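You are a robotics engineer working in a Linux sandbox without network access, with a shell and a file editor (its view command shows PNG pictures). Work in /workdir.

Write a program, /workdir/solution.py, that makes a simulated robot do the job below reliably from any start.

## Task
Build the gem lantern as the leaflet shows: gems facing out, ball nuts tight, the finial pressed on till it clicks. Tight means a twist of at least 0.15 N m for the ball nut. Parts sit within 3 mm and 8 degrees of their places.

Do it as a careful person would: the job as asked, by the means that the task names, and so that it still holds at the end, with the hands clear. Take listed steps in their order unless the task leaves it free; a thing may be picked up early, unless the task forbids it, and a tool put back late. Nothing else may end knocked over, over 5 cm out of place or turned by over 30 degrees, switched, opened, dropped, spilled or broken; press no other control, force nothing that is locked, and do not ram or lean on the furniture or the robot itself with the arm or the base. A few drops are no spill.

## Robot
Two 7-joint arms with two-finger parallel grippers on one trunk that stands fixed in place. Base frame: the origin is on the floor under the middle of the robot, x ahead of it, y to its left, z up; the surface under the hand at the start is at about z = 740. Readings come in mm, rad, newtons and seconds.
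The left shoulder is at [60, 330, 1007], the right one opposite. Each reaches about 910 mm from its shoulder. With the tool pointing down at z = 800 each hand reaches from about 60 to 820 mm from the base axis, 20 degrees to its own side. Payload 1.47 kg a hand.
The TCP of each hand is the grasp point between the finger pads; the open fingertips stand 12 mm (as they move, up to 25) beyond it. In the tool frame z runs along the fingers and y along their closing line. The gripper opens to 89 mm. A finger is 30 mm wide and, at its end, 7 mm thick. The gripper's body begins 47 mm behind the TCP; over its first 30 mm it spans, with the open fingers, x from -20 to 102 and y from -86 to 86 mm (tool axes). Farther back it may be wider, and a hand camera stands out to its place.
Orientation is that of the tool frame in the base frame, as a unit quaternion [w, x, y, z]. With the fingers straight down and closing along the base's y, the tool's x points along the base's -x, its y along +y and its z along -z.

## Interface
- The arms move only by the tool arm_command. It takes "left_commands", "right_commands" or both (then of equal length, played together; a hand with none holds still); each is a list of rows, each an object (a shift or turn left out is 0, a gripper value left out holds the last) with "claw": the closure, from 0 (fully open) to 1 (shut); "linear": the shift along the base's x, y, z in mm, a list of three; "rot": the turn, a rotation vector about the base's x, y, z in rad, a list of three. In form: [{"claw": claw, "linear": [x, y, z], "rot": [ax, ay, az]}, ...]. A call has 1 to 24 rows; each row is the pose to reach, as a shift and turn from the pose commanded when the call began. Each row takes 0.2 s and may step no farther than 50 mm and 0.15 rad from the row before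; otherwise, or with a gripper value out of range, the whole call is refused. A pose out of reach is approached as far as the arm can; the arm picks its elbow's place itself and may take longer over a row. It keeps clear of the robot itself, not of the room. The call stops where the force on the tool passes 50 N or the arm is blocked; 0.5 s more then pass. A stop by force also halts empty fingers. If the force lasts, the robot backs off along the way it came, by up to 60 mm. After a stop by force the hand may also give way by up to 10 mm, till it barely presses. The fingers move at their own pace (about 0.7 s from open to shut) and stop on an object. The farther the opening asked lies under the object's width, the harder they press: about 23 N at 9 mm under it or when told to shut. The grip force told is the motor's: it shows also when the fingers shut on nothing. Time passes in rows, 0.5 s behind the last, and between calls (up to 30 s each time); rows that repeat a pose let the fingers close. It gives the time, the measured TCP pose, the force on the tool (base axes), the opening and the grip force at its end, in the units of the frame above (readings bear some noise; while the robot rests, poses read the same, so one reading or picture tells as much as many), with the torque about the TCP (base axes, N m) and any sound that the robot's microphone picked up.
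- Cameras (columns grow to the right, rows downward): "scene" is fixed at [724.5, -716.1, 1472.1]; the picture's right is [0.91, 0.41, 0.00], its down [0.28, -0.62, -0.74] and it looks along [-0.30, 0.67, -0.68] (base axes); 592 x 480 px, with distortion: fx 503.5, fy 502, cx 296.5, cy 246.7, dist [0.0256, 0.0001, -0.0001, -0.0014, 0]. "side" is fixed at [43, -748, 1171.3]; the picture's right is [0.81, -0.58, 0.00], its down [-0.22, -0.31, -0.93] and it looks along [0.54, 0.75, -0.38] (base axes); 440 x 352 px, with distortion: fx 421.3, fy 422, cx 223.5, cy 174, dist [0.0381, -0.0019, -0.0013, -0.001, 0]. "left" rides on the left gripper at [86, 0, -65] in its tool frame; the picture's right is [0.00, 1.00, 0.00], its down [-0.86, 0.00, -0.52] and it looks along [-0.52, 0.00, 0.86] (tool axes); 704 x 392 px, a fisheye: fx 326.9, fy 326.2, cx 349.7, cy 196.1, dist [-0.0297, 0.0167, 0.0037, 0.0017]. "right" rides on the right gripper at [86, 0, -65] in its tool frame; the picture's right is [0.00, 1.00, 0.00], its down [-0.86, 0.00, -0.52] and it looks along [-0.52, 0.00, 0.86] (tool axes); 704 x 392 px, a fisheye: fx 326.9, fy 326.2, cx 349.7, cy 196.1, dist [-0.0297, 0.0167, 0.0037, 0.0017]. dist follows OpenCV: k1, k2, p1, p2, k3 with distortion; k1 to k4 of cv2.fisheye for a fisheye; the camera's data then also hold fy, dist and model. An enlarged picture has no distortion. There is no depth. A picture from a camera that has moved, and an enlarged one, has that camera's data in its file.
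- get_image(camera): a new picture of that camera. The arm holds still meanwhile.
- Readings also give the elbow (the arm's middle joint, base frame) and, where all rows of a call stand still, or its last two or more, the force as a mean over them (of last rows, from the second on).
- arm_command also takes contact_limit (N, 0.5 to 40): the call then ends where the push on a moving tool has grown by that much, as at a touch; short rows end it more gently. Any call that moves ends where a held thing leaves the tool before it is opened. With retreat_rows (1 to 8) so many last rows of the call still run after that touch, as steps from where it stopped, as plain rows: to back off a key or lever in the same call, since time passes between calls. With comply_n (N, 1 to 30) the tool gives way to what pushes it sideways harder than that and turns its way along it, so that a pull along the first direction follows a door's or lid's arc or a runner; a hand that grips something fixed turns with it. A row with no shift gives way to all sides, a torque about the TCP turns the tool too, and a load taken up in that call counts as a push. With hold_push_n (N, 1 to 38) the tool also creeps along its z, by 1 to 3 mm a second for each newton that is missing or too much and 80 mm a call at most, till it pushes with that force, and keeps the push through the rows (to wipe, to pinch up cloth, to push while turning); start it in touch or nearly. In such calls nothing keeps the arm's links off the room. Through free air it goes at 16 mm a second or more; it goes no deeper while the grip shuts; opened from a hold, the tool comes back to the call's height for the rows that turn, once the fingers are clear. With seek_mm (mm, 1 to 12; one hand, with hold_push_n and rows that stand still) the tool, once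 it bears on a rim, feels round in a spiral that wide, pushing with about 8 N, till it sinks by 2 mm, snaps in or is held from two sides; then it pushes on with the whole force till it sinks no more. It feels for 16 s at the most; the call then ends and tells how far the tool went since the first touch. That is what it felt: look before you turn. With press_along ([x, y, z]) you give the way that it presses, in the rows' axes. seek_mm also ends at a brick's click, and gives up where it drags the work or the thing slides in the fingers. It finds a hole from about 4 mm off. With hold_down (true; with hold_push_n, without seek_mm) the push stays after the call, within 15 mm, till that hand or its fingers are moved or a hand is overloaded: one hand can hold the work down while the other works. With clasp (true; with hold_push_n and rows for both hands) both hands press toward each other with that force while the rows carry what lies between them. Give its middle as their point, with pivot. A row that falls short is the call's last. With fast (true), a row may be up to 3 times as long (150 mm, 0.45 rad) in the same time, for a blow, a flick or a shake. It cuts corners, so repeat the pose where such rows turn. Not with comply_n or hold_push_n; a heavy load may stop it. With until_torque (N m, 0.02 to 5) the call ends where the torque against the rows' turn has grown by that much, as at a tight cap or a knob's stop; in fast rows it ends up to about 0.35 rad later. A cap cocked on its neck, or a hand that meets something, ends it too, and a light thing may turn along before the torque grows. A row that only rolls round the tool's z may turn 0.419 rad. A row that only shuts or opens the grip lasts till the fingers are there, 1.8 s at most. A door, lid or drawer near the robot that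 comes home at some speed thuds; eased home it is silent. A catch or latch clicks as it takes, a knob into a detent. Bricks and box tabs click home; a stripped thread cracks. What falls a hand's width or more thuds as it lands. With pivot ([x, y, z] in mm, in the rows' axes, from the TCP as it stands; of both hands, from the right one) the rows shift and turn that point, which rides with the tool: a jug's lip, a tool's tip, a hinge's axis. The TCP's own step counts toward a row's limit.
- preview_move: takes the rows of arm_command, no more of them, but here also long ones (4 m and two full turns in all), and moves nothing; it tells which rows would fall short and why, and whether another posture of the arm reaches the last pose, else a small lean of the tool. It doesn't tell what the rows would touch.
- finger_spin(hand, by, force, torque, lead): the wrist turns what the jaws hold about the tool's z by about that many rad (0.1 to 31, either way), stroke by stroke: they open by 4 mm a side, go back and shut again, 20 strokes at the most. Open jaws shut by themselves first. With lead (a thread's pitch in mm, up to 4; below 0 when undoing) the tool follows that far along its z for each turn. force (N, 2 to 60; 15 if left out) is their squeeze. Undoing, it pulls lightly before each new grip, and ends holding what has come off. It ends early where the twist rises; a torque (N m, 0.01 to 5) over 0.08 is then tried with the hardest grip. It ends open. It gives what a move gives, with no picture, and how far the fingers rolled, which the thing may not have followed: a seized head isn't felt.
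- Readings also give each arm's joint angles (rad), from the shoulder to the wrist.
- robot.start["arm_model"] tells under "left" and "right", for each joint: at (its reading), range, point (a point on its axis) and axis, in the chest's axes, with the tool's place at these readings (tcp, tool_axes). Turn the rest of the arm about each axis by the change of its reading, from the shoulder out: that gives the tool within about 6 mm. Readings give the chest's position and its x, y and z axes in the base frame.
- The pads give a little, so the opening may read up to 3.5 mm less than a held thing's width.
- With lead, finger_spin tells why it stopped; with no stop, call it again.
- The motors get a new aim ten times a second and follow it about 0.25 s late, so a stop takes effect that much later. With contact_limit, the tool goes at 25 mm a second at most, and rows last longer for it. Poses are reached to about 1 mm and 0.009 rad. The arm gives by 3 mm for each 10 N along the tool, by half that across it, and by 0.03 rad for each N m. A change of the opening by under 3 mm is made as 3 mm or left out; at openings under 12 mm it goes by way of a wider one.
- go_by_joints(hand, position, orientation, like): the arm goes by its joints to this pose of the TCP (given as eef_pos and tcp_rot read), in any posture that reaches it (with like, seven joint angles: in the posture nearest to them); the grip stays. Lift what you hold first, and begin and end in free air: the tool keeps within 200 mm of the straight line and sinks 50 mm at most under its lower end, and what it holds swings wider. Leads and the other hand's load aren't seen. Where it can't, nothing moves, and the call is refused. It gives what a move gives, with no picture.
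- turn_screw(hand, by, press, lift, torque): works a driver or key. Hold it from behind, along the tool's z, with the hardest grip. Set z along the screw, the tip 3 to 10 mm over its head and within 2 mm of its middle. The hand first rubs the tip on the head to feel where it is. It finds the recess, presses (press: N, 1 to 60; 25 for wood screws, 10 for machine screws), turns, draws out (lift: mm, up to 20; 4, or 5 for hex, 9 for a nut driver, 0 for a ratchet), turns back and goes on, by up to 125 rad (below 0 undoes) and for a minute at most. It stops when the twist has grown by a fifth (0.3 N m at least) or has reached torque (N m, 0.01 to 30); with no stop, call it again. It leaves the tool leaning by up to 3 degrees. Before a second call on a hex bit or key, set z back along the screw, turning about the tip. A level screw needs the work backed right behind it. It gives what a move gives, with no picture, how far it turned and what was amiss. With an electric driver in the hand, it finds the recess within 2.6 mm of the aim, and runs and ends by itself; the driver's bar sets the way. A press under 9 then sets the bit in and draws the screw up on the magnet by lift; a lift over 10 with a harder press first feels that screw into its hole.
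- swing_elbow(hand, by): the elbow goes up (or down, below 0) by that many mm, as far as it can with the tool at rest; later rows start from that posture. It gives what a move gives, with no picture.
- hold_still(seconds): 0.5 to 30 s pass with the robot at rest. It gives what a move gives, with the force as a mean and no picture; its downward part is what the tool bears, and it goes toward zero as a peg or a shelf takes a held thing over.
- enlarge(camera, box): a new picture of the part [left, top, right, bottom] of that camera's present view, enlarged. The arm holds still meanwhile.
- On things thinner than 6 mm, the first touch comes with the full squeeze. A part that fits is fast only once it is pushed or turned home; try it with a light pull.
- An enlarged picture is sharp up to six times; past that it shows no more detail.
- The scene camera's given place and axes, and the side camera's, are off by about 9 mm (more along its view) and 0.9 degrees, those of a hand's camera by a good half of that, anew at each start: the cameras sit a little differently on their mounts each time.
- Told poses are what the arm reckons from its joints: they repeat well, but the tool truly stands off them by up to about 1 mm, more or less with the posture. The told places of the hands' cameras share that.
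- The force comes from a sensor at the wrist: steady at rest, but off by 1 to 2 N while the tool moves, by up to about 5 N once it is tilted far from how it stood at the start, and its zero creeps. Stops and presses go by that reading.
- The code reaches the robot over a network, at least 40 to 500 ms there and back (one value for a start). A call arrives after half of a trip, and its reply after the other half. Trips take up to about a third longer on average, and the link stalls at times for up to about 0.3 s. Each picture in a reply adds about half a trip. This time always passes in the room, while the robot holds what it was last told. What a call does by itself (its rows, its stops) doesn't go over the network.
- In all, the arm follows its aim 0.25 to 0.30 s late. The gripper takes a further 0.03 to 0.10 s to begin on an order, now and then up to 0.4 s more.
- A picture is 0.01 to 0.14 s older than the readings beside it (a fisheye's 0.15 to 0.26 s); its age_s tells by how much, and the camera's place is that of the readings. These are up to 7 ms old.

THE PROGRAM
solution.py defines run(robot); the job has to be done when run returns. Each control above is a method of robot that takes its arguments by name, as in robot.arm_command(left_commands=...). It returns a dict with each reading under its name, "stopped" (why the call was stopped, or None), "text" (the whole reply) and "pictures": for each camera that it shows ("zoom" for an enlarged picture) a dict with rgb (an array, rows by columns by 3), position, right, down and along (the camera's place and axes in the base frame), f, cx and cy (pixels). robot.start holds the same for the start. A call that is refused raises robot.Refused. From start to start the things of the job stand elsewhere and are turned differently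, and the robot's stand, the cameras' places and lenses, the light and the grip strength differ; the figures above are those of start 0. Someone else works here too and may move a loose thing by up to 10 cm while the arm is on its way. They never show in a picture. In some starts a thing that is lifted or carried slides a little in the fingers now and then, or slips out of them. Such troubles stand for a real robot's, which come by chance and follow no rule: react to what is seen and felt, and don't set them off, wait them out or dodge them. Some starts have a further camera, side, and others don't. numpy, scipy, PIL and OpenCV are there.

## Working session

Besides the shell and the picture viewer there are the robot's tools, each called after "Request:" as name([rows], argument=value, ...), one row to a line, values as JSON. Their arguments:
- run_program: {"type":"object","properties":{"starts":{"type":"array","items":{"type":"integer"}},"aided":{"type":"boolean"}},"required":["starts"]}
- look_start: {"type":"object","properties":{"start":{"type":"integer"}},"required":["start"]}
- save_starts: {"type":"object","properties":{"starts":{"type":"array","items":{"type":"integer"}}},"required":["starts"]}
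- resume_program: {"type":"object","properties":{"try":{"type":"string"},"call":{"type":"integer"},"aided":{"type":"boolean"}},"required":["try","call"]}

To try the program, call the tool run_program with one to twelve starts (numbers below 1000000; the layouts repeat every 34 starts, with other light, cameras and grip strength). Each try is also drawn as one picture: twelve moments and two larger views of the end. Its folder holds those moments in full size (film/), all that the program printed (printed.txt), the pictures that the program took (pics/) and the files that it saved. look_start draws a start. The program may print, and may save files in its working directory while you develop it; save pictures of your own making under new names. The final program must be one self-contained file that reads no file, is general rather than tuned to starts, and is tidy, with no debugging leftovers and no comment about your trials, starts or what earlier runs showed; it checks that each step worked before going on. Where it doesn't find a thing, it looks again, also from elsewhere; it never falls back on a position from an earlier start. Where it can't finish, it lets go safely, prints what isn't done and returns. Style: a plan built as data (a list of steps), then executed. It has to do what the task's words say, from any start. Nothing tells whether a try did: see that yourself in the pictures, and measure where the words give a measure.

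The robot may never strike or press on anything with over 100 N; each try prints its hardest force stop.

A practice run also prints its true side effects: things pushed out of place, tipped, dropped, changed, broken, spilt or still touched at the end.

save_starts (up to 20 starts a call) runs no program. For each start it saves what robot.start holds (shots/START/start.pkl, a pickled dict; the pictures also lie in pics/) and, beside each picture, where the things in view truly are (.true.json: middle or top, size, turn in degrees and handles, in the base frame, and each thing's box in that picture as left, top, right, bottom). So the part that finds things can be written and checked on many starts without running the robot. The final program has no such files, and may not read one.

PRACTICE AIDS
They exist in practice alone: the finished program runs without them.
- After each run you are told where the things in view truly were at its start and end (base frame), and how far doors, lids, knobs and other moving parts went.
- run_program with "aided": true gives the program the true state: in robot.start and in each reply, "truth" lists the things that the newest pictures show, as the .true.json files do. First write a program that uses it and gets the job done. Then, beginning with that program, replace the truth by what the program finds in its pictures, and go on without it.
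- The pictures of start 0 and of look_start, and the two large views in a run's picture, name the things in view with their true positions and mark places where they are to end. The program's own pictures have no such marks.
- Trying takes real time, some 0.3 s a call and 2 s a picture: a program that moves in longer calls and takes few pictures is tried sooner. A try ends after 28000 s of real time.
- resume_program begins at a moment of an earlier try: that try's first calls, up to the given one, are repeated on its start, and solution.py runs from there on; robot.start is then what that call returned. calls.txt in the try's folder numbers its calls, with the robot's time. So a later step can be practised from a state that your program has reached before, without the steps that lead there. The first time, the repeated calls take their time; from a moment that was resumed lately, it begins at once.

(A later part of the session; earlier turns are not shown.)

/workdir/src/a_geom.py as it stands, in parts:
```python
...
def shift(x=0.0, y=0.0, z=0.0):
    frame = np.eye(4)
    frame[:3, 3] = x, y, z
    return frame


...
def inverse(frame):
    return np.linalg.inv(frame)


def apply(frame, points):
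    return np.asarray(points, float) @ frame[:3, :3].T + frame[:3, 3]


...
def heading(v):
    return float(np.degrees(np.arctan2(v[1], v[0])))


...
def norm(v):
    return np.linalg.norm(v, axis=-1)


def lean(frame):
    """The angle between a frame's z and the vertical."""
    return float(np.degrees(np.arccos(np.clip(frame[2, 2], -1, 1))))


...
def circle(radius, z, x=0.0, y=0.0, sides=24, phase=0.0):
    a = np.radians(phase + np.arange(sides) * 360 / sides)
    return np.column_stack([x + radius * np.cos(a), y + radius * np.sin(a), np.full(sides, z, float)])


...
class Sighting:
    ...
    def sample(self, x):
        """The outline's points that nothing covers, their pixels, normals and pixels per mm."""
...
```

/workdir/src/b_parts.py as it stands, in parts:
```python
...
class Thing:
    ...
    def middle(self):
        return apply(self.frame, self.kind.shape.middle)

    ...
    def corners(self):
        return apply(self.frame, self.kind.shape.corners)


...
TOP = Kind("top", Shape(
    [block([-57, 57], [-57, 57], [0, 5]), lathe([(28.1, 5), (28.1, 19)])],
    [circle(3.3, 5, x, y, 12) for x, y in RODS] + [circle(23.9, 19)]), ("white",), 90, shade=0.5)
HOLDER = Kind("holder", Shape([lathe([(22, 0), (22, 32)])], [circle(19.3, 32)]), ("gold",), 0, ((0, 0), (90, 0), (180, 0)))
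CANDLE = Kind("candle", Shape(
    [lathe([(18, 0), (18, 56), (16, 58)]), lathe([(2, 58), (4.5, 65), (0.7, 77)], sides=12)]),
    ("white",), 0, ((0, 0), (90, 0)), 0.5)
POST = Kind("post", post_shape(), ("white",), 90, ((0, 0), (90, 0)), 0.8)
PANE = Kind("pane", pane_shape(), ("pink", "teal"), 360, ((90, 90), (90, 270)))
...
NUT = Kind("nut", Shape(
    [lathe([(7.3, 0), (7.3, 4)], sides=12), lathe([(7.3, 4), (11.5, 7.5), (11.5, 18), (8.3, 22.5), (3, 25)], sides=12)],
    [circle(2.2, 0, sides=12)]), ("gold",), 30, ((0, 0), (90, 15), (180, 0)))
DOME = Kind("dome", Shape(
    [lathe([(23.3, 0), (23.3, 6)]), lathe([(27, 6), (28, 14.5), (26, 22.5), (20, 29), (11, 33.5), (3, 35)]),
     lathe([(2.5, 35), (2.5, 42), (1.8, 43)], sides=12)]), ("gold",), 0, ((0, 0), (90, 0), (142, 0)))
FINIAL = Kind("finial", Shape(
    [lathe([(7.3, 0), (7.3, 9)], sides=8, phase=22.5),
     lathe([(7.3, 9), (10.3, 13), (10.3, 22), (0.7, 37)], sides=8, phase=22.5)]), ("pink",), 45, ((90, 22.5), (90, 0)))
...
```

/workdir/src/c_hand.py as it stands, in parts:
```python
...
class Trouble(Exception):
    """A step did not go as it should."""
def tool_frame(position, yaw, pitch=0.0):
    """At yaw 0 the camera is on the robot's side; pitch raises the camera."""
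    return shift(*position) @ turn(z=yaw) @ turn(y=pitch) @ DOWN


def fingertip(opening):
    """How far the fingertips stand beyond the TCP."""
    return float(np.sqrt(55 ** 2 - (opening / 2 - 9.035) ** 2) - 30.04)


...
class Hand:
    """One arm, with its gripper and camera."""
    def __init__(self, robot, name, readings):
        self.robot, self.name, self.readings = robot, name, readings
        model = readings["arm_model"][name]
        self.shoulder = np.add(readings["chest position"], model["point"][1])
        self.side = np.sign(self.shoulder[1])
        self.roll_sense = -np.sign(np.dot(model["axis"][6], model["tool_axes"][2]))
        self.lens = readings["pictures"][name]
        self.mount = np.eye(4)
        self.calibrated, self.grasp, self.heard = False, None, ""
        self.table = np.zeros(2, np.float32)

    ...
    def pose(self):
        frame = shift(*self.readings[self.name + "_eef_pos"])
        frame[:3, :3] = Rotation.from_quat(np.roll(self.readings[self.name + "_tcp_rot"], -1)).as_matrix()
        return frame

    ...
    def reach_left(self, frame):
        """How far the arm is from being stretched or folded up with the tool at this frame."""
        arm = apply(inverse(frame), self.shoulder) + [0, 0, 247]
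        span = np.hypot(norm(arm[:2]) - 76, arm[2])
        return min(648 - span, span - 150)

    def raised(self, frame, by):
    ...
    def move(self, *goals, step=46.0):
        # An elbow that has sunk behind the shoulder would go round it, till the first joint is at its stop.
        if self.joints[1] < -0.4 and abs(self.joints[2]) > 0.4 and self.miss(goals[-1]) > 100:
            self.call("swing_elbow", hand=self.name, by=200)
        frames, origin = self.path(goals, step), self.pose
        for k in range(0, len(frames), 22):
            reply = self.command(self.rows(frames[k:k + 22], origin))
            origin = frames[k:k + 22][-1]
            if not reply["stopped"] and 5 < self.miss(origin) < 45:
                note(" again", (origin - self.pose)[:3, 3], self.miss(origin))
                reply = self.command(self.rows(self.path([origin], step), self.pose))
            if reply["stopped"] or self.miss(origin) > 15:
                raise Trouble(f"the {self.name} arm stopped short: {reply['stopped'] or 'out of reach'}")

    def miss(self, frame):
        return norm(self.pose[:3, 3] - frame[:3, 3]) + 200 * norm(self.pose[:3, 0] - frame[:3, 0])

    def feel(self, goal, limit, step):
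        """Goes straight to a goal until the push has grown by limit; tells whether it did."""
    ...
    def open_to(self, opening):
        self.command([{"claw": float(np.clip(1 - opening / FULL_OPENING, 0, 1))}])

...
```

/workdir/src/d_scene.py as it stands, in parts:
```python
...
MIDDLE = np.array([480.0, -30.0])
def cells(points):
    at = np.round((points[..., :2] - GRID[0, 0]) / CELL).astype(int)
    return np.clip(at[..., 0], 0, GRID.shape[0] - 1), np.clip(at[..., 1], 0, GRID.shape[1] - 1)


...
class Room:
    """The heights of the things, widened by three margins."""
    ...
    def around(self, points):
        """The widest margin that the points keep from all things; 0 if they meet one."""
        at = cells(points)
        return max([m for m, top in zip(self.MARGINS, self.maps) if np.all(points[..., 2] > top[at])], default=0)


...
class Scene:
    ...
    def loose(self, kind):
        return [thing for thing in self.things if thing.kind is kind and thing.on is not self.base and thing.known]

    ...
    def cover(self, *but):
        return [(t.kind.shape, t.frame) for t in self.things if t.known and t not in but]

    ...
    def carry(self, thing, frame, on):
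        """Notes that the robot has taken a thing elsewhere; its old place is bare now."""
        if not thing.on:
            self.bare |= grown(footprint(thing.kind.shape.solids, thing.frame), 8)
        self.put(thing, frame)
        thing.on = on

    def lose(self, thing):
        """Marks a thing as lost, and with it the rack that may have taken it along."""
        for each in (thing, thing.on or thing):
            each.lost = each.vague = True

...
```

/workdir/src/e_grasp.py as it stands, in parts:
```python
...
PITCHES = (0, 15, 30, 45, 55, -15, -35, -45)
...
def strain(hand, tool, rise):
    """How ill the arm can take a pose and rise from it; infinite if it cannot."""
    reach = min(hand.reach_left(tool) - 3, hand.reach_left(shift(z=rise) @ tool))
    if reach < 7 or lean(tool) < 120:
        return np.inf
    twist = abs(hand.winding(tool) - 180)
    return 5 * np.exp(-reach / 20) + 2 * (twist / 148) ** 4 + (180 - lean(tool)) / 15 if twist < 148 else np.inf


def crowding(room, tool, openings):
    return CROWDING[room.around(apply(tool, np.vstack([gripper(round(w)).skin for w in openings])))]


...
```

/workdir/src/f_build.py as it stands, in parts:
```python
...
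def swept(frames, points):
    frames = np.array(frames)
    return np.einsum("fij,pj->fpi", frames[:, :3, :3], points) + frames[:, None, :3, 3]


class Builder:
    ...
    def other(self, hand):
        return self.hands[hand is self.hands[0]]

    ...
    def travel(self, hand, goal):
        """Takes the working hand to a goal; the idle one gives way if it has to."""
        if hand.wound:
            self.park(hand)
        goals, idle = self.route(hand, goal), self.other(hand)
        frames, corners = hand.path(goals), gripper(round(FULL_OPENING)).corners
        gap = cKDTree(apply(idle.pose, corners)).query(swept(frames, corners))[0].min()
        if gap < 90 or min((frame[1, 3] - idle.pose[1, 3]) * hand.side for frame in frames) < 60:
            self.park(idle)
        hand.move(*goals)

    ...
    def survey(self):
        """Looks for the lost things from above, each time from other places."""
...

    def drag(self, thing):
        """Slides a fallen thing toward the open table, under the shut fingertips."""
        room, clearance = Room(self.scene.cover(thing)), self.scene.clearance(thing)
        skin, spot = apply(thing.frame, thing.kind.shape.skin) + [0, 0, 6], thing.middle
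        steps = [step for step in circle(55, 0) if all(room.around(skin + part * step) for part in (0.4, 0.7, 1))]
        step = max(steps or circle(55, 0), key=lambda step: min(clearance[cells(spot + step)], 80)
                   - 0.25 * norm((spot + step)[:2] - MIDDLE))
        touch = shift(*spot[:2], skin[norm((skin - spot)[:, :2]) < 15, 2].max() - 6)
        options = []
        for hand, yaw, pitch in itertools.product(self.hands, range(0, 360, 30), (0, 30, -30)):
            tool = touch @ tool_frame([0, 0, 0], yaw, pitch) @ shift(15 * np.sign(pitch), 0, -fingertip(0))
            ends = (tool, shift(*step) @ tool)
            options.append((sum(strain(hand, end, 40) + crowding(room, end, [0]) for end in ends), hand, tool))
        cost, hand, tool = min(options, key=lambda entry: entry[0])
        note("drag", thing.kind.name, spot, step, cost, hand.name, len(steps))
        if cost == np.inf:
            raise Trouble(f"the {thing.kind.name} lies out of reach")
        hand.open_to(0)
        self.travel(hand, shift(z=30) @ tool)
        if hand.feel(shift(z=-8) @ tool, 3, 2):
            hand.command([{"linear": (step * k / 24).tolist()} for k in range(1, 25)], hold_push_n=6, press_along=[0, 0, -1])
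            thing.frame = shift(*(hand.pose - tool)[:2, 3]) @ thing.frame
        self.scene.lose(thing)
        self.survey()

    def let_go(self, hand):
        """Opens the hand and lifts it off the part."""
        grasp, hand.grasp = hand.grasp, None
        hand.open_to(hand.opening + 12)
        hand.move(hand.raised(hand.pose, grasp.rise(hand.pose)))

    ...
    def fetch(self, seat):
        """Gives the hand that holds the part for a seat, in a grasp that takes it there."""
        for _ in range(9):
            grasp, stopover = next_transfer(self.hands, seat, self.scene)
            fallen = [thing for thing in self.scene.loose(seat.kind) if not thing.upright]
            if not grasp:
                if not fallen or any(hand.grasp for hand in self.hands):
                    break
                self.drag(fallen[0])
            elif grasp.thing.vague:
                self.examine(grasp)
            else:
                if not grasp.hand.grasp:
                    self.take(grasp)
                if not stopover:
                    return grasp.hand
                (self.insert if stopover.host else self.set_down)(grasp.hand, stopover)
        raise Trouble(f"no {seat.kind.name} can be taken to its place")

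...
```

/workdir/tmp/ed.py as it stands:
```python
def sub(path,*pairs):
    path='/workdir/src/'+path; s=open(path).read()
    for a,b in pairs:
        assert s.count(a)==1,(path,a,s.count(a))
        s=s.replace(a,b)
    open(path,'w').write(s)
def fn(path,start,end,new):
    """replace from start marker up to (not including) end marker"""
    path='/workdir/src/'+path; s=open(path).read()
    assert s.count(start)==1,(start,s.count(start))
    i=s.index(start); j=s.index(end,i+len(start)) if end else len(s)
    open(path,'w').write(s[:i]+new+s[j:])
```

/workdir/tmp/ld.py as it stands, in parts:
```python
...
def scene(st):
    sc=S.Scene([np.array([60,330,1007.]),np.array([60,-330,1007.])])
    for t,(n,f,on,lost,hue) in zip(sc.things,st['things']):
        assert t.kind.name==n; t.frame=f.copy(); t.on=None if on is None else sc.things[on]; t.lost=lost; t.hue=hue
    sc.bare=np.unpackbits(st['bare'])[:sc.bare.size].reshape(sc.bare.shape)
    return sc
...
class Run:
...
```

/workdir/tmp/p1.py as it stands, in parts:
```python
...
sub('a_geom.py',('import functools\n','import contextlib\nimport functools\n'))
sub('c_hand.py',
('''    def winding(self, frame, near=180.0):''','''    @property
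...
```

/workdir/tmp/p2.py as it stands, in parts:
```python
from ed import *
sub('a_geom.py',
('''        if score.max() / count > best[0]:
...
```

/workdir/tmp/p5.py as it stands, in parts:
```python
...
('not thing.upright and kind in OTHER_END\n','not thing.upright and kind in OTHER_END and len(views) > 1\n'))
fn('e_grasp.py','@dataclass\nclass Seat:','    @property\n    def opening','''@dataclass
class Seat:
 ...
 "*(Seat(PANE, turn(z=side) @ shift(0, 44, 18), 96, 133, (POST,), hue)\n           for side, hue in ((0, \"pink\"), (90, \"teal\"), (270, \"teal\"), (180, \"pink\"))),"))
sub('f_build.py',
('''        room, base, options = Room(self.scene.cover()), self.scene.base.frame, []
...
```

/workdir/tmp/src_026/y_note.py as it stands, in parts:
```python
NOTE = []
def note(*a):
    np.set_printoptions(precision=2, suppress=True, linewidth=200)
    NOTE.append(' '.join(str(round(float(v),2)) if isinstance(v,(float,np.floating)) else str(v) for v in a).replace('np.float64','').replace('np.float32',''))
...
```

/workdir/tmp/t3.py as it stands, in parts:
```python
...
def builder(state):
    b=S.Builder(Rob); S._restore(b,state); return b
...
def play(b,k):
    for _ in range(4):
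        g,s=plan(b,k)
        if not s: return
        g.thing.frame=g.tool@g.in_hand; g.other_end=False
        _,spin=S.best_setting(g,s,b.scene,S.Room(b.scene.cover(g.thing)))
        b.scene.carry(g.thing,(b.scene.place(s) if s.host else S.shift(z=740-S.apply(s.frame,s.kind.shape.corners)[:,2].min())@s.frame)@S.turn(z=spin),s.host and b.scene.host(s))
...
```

```bash
cd /workdir && for s in 201 203 200 204; do echo == $s; awk '/^plan/{buf=""} {buf=buf"\n"$0} /did not go in/{print buf; n=7; next} n>0{print; n--}' runs/031_start$s/notes.txt | grep -v -E '^see|^$|gems|again' | awk '/down/{c++; if(c>3 && c%8)next} !/down/{c=0} 1' | cut -c1-150; done
```

```text
== 201
plan post 3.52 ('left', 18, 0) None
 grip 18.0 [-0.3  0.1  0.2] 23.3 0.16
 align [ 1.62  1.25 -0.4   0.16  0.05 -0.03 -0.18  0.03  0.53 -0.03 -0.1  -0.38  2.77 -1.02 -1.61] [0.92 0.92 0.87 0.87] d016
 close [-0.17  0.16 -1.01  0.    0.    0.02 -0.17  0.   -0.15  0.01 -0.1   0.01  2.75 -0.55 -1.71] [0.97 0.98 0.99 0.97] d017
  down post [0. 0.] [ 0.22 -0.17  3.69] [-0.6  0.4  2.4]
  down post [0.9 0. ] [0.52 0.03 3.69] [-0.9  0.1  2.4]
  down post [0.45 0.78] [0.52 0.53 3.79] [-0.9  0.3  2.4]
  down post [1.8 0. ] [ 0.52 -0.37  3.79] [-5.1  5.4  5.8]
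  down post [ 0.56 -1.71] [-0.48  0.43  3.79] [-3.1  3.9  4.3]
TROUBLE 385.0 the post did not go in
plan post 3.45 ('left', 18, 0) None
 align [ 0.48  0.3  -0.61  0.11  0.08 -0.05  0.21  0.    2.87 -0.06  0.02 -0.17  3.09  0.   -2.54] [0.9  0.93 0.87 0.78] d018
 close [-0.35  0.13 -1.07  0.    0.    0.02 -0.22 -0.   -0.09  0.   -0.04  0.04  2.81  0.15 -2.24] [0.96 0.97 1.   0.98] d019
  down post [0. 0.] [ 0.41 -0.21  0.95] [-0.5  0.3  2.7]
STEP 6 252 fit_part 85
plan post 2.0 ('left', 18, 0) None
== 203
plan post 3.49 ('left', 18, 0) None
 grip 18.1 [-0.4 -0.4  0.1] 22.8 0.23
 align [-0.82  0.43 -0.05 -0.08 -0.17 -0.06  0.78  0.11 -1.65 -0.23 -0.39 -0.48  1.8   1.31  1.04] [0.91 0.9  0.88 0.82] d018
 close [ 0.76 -0.16 -0.02  0.    0.    0.01  0.19 -0.08  0.32  0.04  0.11  0.01  2.24  1.31  0.92] [0.95 0.94 0.97 0.94] d019
  down post [0. 0.] [0.36 0.12 3.07] [-1.2  0.6  2.4]
  down post [0.9 0. ] [0.36 0.22 3.07] [-1.1  0.7  2.5]
  down post [0.45 0.78] [-0.04  0.12  3.17] [-1.9  0.4  2.5]
  down post [1.8 0. ] [ 0.26 -0.58  2.97] [-5.4  4.9  5.1]
  down post [ 0.56 -1.71] [-0.44 -0.18  3.17] [-3.9  5.2  4.5]
TROUBLE 375.2 the post did not go in
plan post 3.42 ('left', 18, 0) None
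 align [-0.82 -2.55  0.03  0.01 -0.15  0.87 -0.04  0.11  3.5   0.03 -0.46 -0.31  1.9   0.74  1.29] [0.94 0.93 0.86 0.83] d020
 align [ 0.09 -0.32 -0.17 -0.05 -0.15  0.02  0.05  0.03 -0.    0.02 -0.02  0.    2.02  0.41  1.14] [0.93 0.93 0.85 0.83] d021
 close [ 0.07  0.43 -0.62  0.    0.    0.02 -0.24 -0.04 -0.12  0.01  0.06  0.05  1.82  0.64  1.59] [0.98 0.97 0.99 0.96] d022
  down post [0. 0.] [ 0.14 -0.1   1.59] [-0.9  0.4  2.6]
== 200
plan pane 1.96 ('left', 6, 0) None
 grip 5.6 [ 0.5 -0.3  0.3] 26.9 1.97
 align [-0.12 -0.18  0.38  0.21 -0.05  0.24  0.02 -0.03 -1.14 -0.    0.51  0.    0.69 -0.33 -2.75] [0.87 0.84 0.79 0.89] d039
 close [ 0.38  0.35 -0.44  0.    0.   -0.13  0.3   0.05 -0.01  0.02  0.07  0.    0.99 -0.17 -2.91] [0.93 0.95 0.89 0.93] d040
  down pane [0. 0.] [ 0.89 -0.43  3.16] [-0.4 -0.6  2.1]
  down pane [0.9 0. ] [ 0.29 -0.13  3.16] [ 0.2 -0.9  3.1]
  down pane [0.45 0.78] [0.39 0.37 3.46] [ 0.4 -2.6  1.9]
  down pane [1.8 0. ] [ 1.29 -0.33  3.56] [-0.8 -0.2  4.1]
  down pane [ 0.56 -1.71] [-0.41 -1.63  3.36] [-1.4  1.1  2.3]
TROUBLE 742.4 the pane did not go in
plan pane 1.92 ('left', 6, 1) None
 align [-0.24  0.22  0.29  0.18 -0.03  0.18  0.09 -0.06  2.88 -0.1   0.04  0.    0.78  0.57 -3.62] [0.89 0.84 0.79 0.81] d041
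 close [ 0.23  0.42 -0.55  0.    0.   -0.06  0.25  0.06  0.    0.04  0.05  0.    0.98  1.91 -4.46] [0.86 0.76 0.89 0.82] d042
  down pane [0. 0.] [ 0.72 -0.24  0.4 ] [ 0.4 -1.   2.3]
STEP 10 394 fit_part 115
plan pane 2.9 ('left', 6, 0) None
== 204
plan pane 2.73 ('left', 6, 0) None
 grip 5.8 [-0.4  1.1 -0.3] 26.7 2.03
 align [-0.68 -0.79  0.48  0.03  0.01 -0.01  1.13  0.15  3.04 -0.12 -0.33  0.   -0.56 -0.54 -2.28] [0.75 0.66 0.8  0.87] d053
 align [ 0.09  0.27  0.35  0.12  0.03  0.   -0.03 -0.02 -0.14 -0.04  0.27  0.   -0.37 -0.11 -2.37] [0.76 0.69 0.77 0.88] d054
 close [-0.29  0.04 -0.14  0.    0.   -0.06 -0.05 -0.02 -0.08 -0.06  0.04  0.   -0.74  0.   -2.26] [0.93 0.89 0.94 0.98] d055
  down pane [0. 0.] [ 0.35 -0.62  5.91] [-1.3  1.7  2.9]
  down pane [0.9 0. ] [1.05 0.08 6.11] [-1.6  1.5  1.7]
  down pane [0.45 0.78] [0.45 0.98 6.01] [-0.8  1.7  2.7]
  down pane [1.8 0. ] [ 1.25 -0.22  6.11] [-5.8  3.6  3.1]
  down pane [ 0.56 -1.71] [ 0.15 -1.02  5.91] [-0.3  5.3  1.9]
TROUBLE 937.1 the pane did not go in
plan pane 2.54 ('left', 6, 0) None
 align [ 0.21  0.25 -0.03 -0.07  0.09  0.36 -0.03  0.13  7.    0.25 -0.26  0.   -0.48  0.8  -3.51] [0.71 0.59 0.77 0.8 ] d056
 align [ 0.09  0.19  0.28 -0.09  0.08  0.02 -0.05  0.02  0.02  0.02  0.26  0.   -0.29  0.91 -3.2 ] [0.72 0.64 0.76 0.81] d057
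 close [-0.43 -0.12 -0.49  0.    0.    0.07 -0.14 -0.05 -0.39 -0.07  0.03  0.   -0.62  1.2  -3.47] [0.93 0.9  0.82 0.87] d058
  down pane [0. 0.] [ 0.66 -0.48 -0.34] [-1.   0.7  1.5]
STEP 11 515 fit_part 227
```

```bash
cd /workdir/tmp && python3 - <<'EOF'
from ed import *
sub('c_hand.py',
('''        """How far the arm is from being stretched or folded up with the tool at this frame."""
        arm = apply(inverse(frame), self.shoulder) + [0, 0, 247]
        span = np.hypot(norm(arm[:2]) - 76, arm[2])
        return min(648 - span, span - 150)
''','''        """How far the arm is from being stretched, folded up or at the other shoulder, with the tool at this frame."""
        arm, across = apply(inverse(frame), self.shoulder * [[1, 1, 1], [1, -1, 1]]) + [0, 0, 247]
        span = np.hypot(norm(arm[:2]) - 76, arm[2])
        return min(648 - span, span - 150, norm(across) - 240)
'''),
("""        self.calibrated, self.grasp, self.heard = False, None, ""
""","""        self.calibrated, self.grasp, self.heard, self.balks = False, None, "", []
"""),
("""            if reply["stopped"] or self.miss(origin) > 15:
""","""            if reply["stopped"] or self.miss(origin) > 15:
                self.balks.append(goals[-1])
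"""),
("""        return norm(self.pose[:3, 3] - frame[:3, 3]) + 200 * norm(self.pose[:3, 0] - frame[:3, 0])
""","""        return gap(self.pose, frame)
"""))
sub('a_geom.py',('''def lean(frame):''','''def gap(frame, other):
    """How far apart two frames are; a turn counts as at an arm of 200 mm."""
    return norm(frame[:3, 3] - other[:3, 3]) + 200 * norm(frame[:3, 0] - other[:3, 0])


def lean(frame):'''))
sub('e_grasp.py',("""    return 5 * np.exp(-reach / 20) + 2 * (twist / 148) ** 4 + (180 - lean(tool)) / 15 if twist < 148 else np.inf
""","""    cost = 5 * np.exp(-reach / 20) + 2 * (twist / 148) ** 4 + (180 - lean(tool)) / 15
    return cost + sum(8 for balk in hand.balks if gap(tool, balk) < 200) if twist < 148 else np.inf
"""))
sub('f_build.py',("""        gap = cKDTree(apply(idle.pose, corners)).query(swept(frames, corners))[0].min()
        if gap < 90 or""","""        apart = cKDTree(apply(idle.pose, corners)).query(swept(frames, corners))[0].min()
        if apart < 90 or"""),
("""            fallen = [thing for thing in self.scene.loose(seat.kind) if not thing.upright]
            if not grasp:
                if not fallen or any(hand.grasp for hand in self.hands):
                    break
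                self.drag(fallen[0])
""","""            if not grasp:
                unracked = [thing for thing in self.scene.loose(seat.kind) if not thing.on]
                if not unracked or any(hand.grasp for hand in self.hands):
                    break
                self.drag(min(unracked, key=lambda thing: thing.upright))
"""))
fn('f_build.py','    def drag(self, thing):','    def let_go','''    def drag(self, thing):
        """Slides a thing toward the open table, with the fingertips on it or just behind it."""
        room, clearance, spot = Room(self.scene.cover(thing)), self.scene.clearance(thing), thing.middle
        skin, half = apply(thing.frame, thing.kind.shape.skin) + [0, 0, 6], np.ptp(thing.corners[:, 2]) / 2
        steps = [step for step in circle(55, 0) if all(room.around(skin + part * step) for part in (0.4, 0.7, 1))]
        step = max(steps or circle(55, 0), key=lambda step: min(clearance[cells(spot + step)], 80)
                   - 0.25 * norm((spot + step)[:2] - MIDDLE))
        options = []
        for hand, yaw, pitch in itertools.product(self.hands, range(0, 360, 20), PITCHES):
            tool = tool_frame(spot - step / 4, yaw, pitch) @ shift(15 * np.sign(pitch), 0, -fingertip(8))
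            ends = (tool, shift(*step) @ tool)
            options.append((sum(strain(hand, end, half + 25) + crowding(room, end, [8]) for end in ends), hand, tool))
        cost, hand, tool = min(options, key=lambda entry: entry[0])
        note("drag", thing.kind.name, spot, step, cost, hand.name, len(steps), 180 - lean(tool))
        if cost == np.inf:
            raise Trouble(f"the {thing.kind.name} lies out of reach")
        hand.open_to(8)
        self.travel(hand, shift(z=half + 25) @ tool)
        hand.feel(shift(z=-half - 6) @ tool, 3, 2)
        hand.feel(shift(*step[:2], -2) @ hand.pose, 15, 3)
        self.scene.carry(thing, shift(*(hand.pose - tool)[:2, 3]) @ thing.frame, None)
        self.scene.lose(thing)
        self.survey()

''')
EOF
grep -n "self.miss\|\.miss(" ../src/*.py | wc -l
cat > ../src/x_slip.py <<'EOF'

import random as _rnd
_take=Builder.take; _command=Hand.command; _TODO={}
def _take2(self,grasp):
    _take(self,grasp)
    if 'rng' not in _TODO:
        r=_TODO['rng']=_rnd.Random(str(self.hands[0].robot.start['left_eef_pos']))
        for k in r.sample([HOLDER,CANDLE,POST,PANE,PANE,TOP,NUT,NUT,DOME,FINIAL],4): _TODO[k]=r.randrange(4) if k in (POST,PANE,NUT) else 0
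    k=grasp.thing.kind; r=_TODO['rng']
    if k in _TODO:
        _TODO[k]-=1
        if _TODO[k]==-1: grasp.hand.drop_in=r.randint(3,6) if r.random()<.55 else r.randint(7,17)
def _command2(self,rows,**o):
    n=getattr(self,'drop_in',None)
    if n is None or not self.grasp or o or 'linear' not in rows[0]: return _command(self,rows,**o)
    if n>=len(rows) and len(rows)==22: self.drop_in=n-22; return _command(self,rows)
    n=min(n,len(rows)-1); self.drop_in=None; w=self.grasp.width
    rows=(rows+[rows[-1]]*3)[:n+3]; rows=[dict(r) for r in rows][:24]; rows[n]['claw']=max(0,1-(w+10)/88.8)
    _command(self,rows); note('DROP',self.grasp.thing.kind.name,n,self.pose[:3,3])
    self.open_to(w-10)
    raise Trouble('dev drop did not come off')
Builder.take=_take2; Hand.command=_command2
EOF
cd .. && ./mk.sh && cd tmp && cat > t8.py <<'EOF'
from t3 import *
R2=Run('031_start217'); b=builder(R2.step(23)[1]); play(b,23)
R2=Run('031_start200'); b=builder(R2.step(19)[1]); print([(t.middle.round(),round(S.lean(t.frame)),round(S.heading(t.frame[:3,2]))) for t in b.scene.loose(S.NUT)])
try: b.drag([t for t in b.scene.loose(S.NUT) if not t.upright][0])
except AttributeError: print(S.NOTE[-1])
EOF
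python3 t8.py
```

```text
4
   plan finial 12.46 ('right', 20, 15) (array([390., -18.]), 90) 2.3
   plan finial 7.55 ('left', 20, 35) None 0.4
[(array([845.,  -6., 752.]), 0, 0), (array([843., -39., 751.]), 90, -78)]
drag nut [843.08 -38.53 751.11] [-53.13 -14.24   0.  ] 8.5 right 14 45.0
```

```bash
cd /workdir; ls; wc -l src/*
```

```text
al.py
calls.py
dbg.py
dn.py
fake.py
jj.py
mk.sh
mont.py
nt.sh
pics
replay.py
res.py
runs
shots
slips.py
solution.py
sp.py
src
st.py
start0
tmp
tr.py
   323 src/a_geom.py
   125 src/b_parts.py
   238 src/c_hand.py
   317 src/d_scene.py
    58 src/devlib.py
    37 src/e1.py
    32 src/e2.py
    24 src/e3.py
    22 src/e4.py
    10 src/e5.py
    14 src/e6.py
    12 src/e7.py
    12 src/e8.py
   184 src/e_grasp.py
   527 src/f_build.py
    48 src/g_plan.py
    28 src/x_drop.py
    22 src/x_slip.py
    14 src/y_note.py
    44 src/z_rec.py
  2091 total
```

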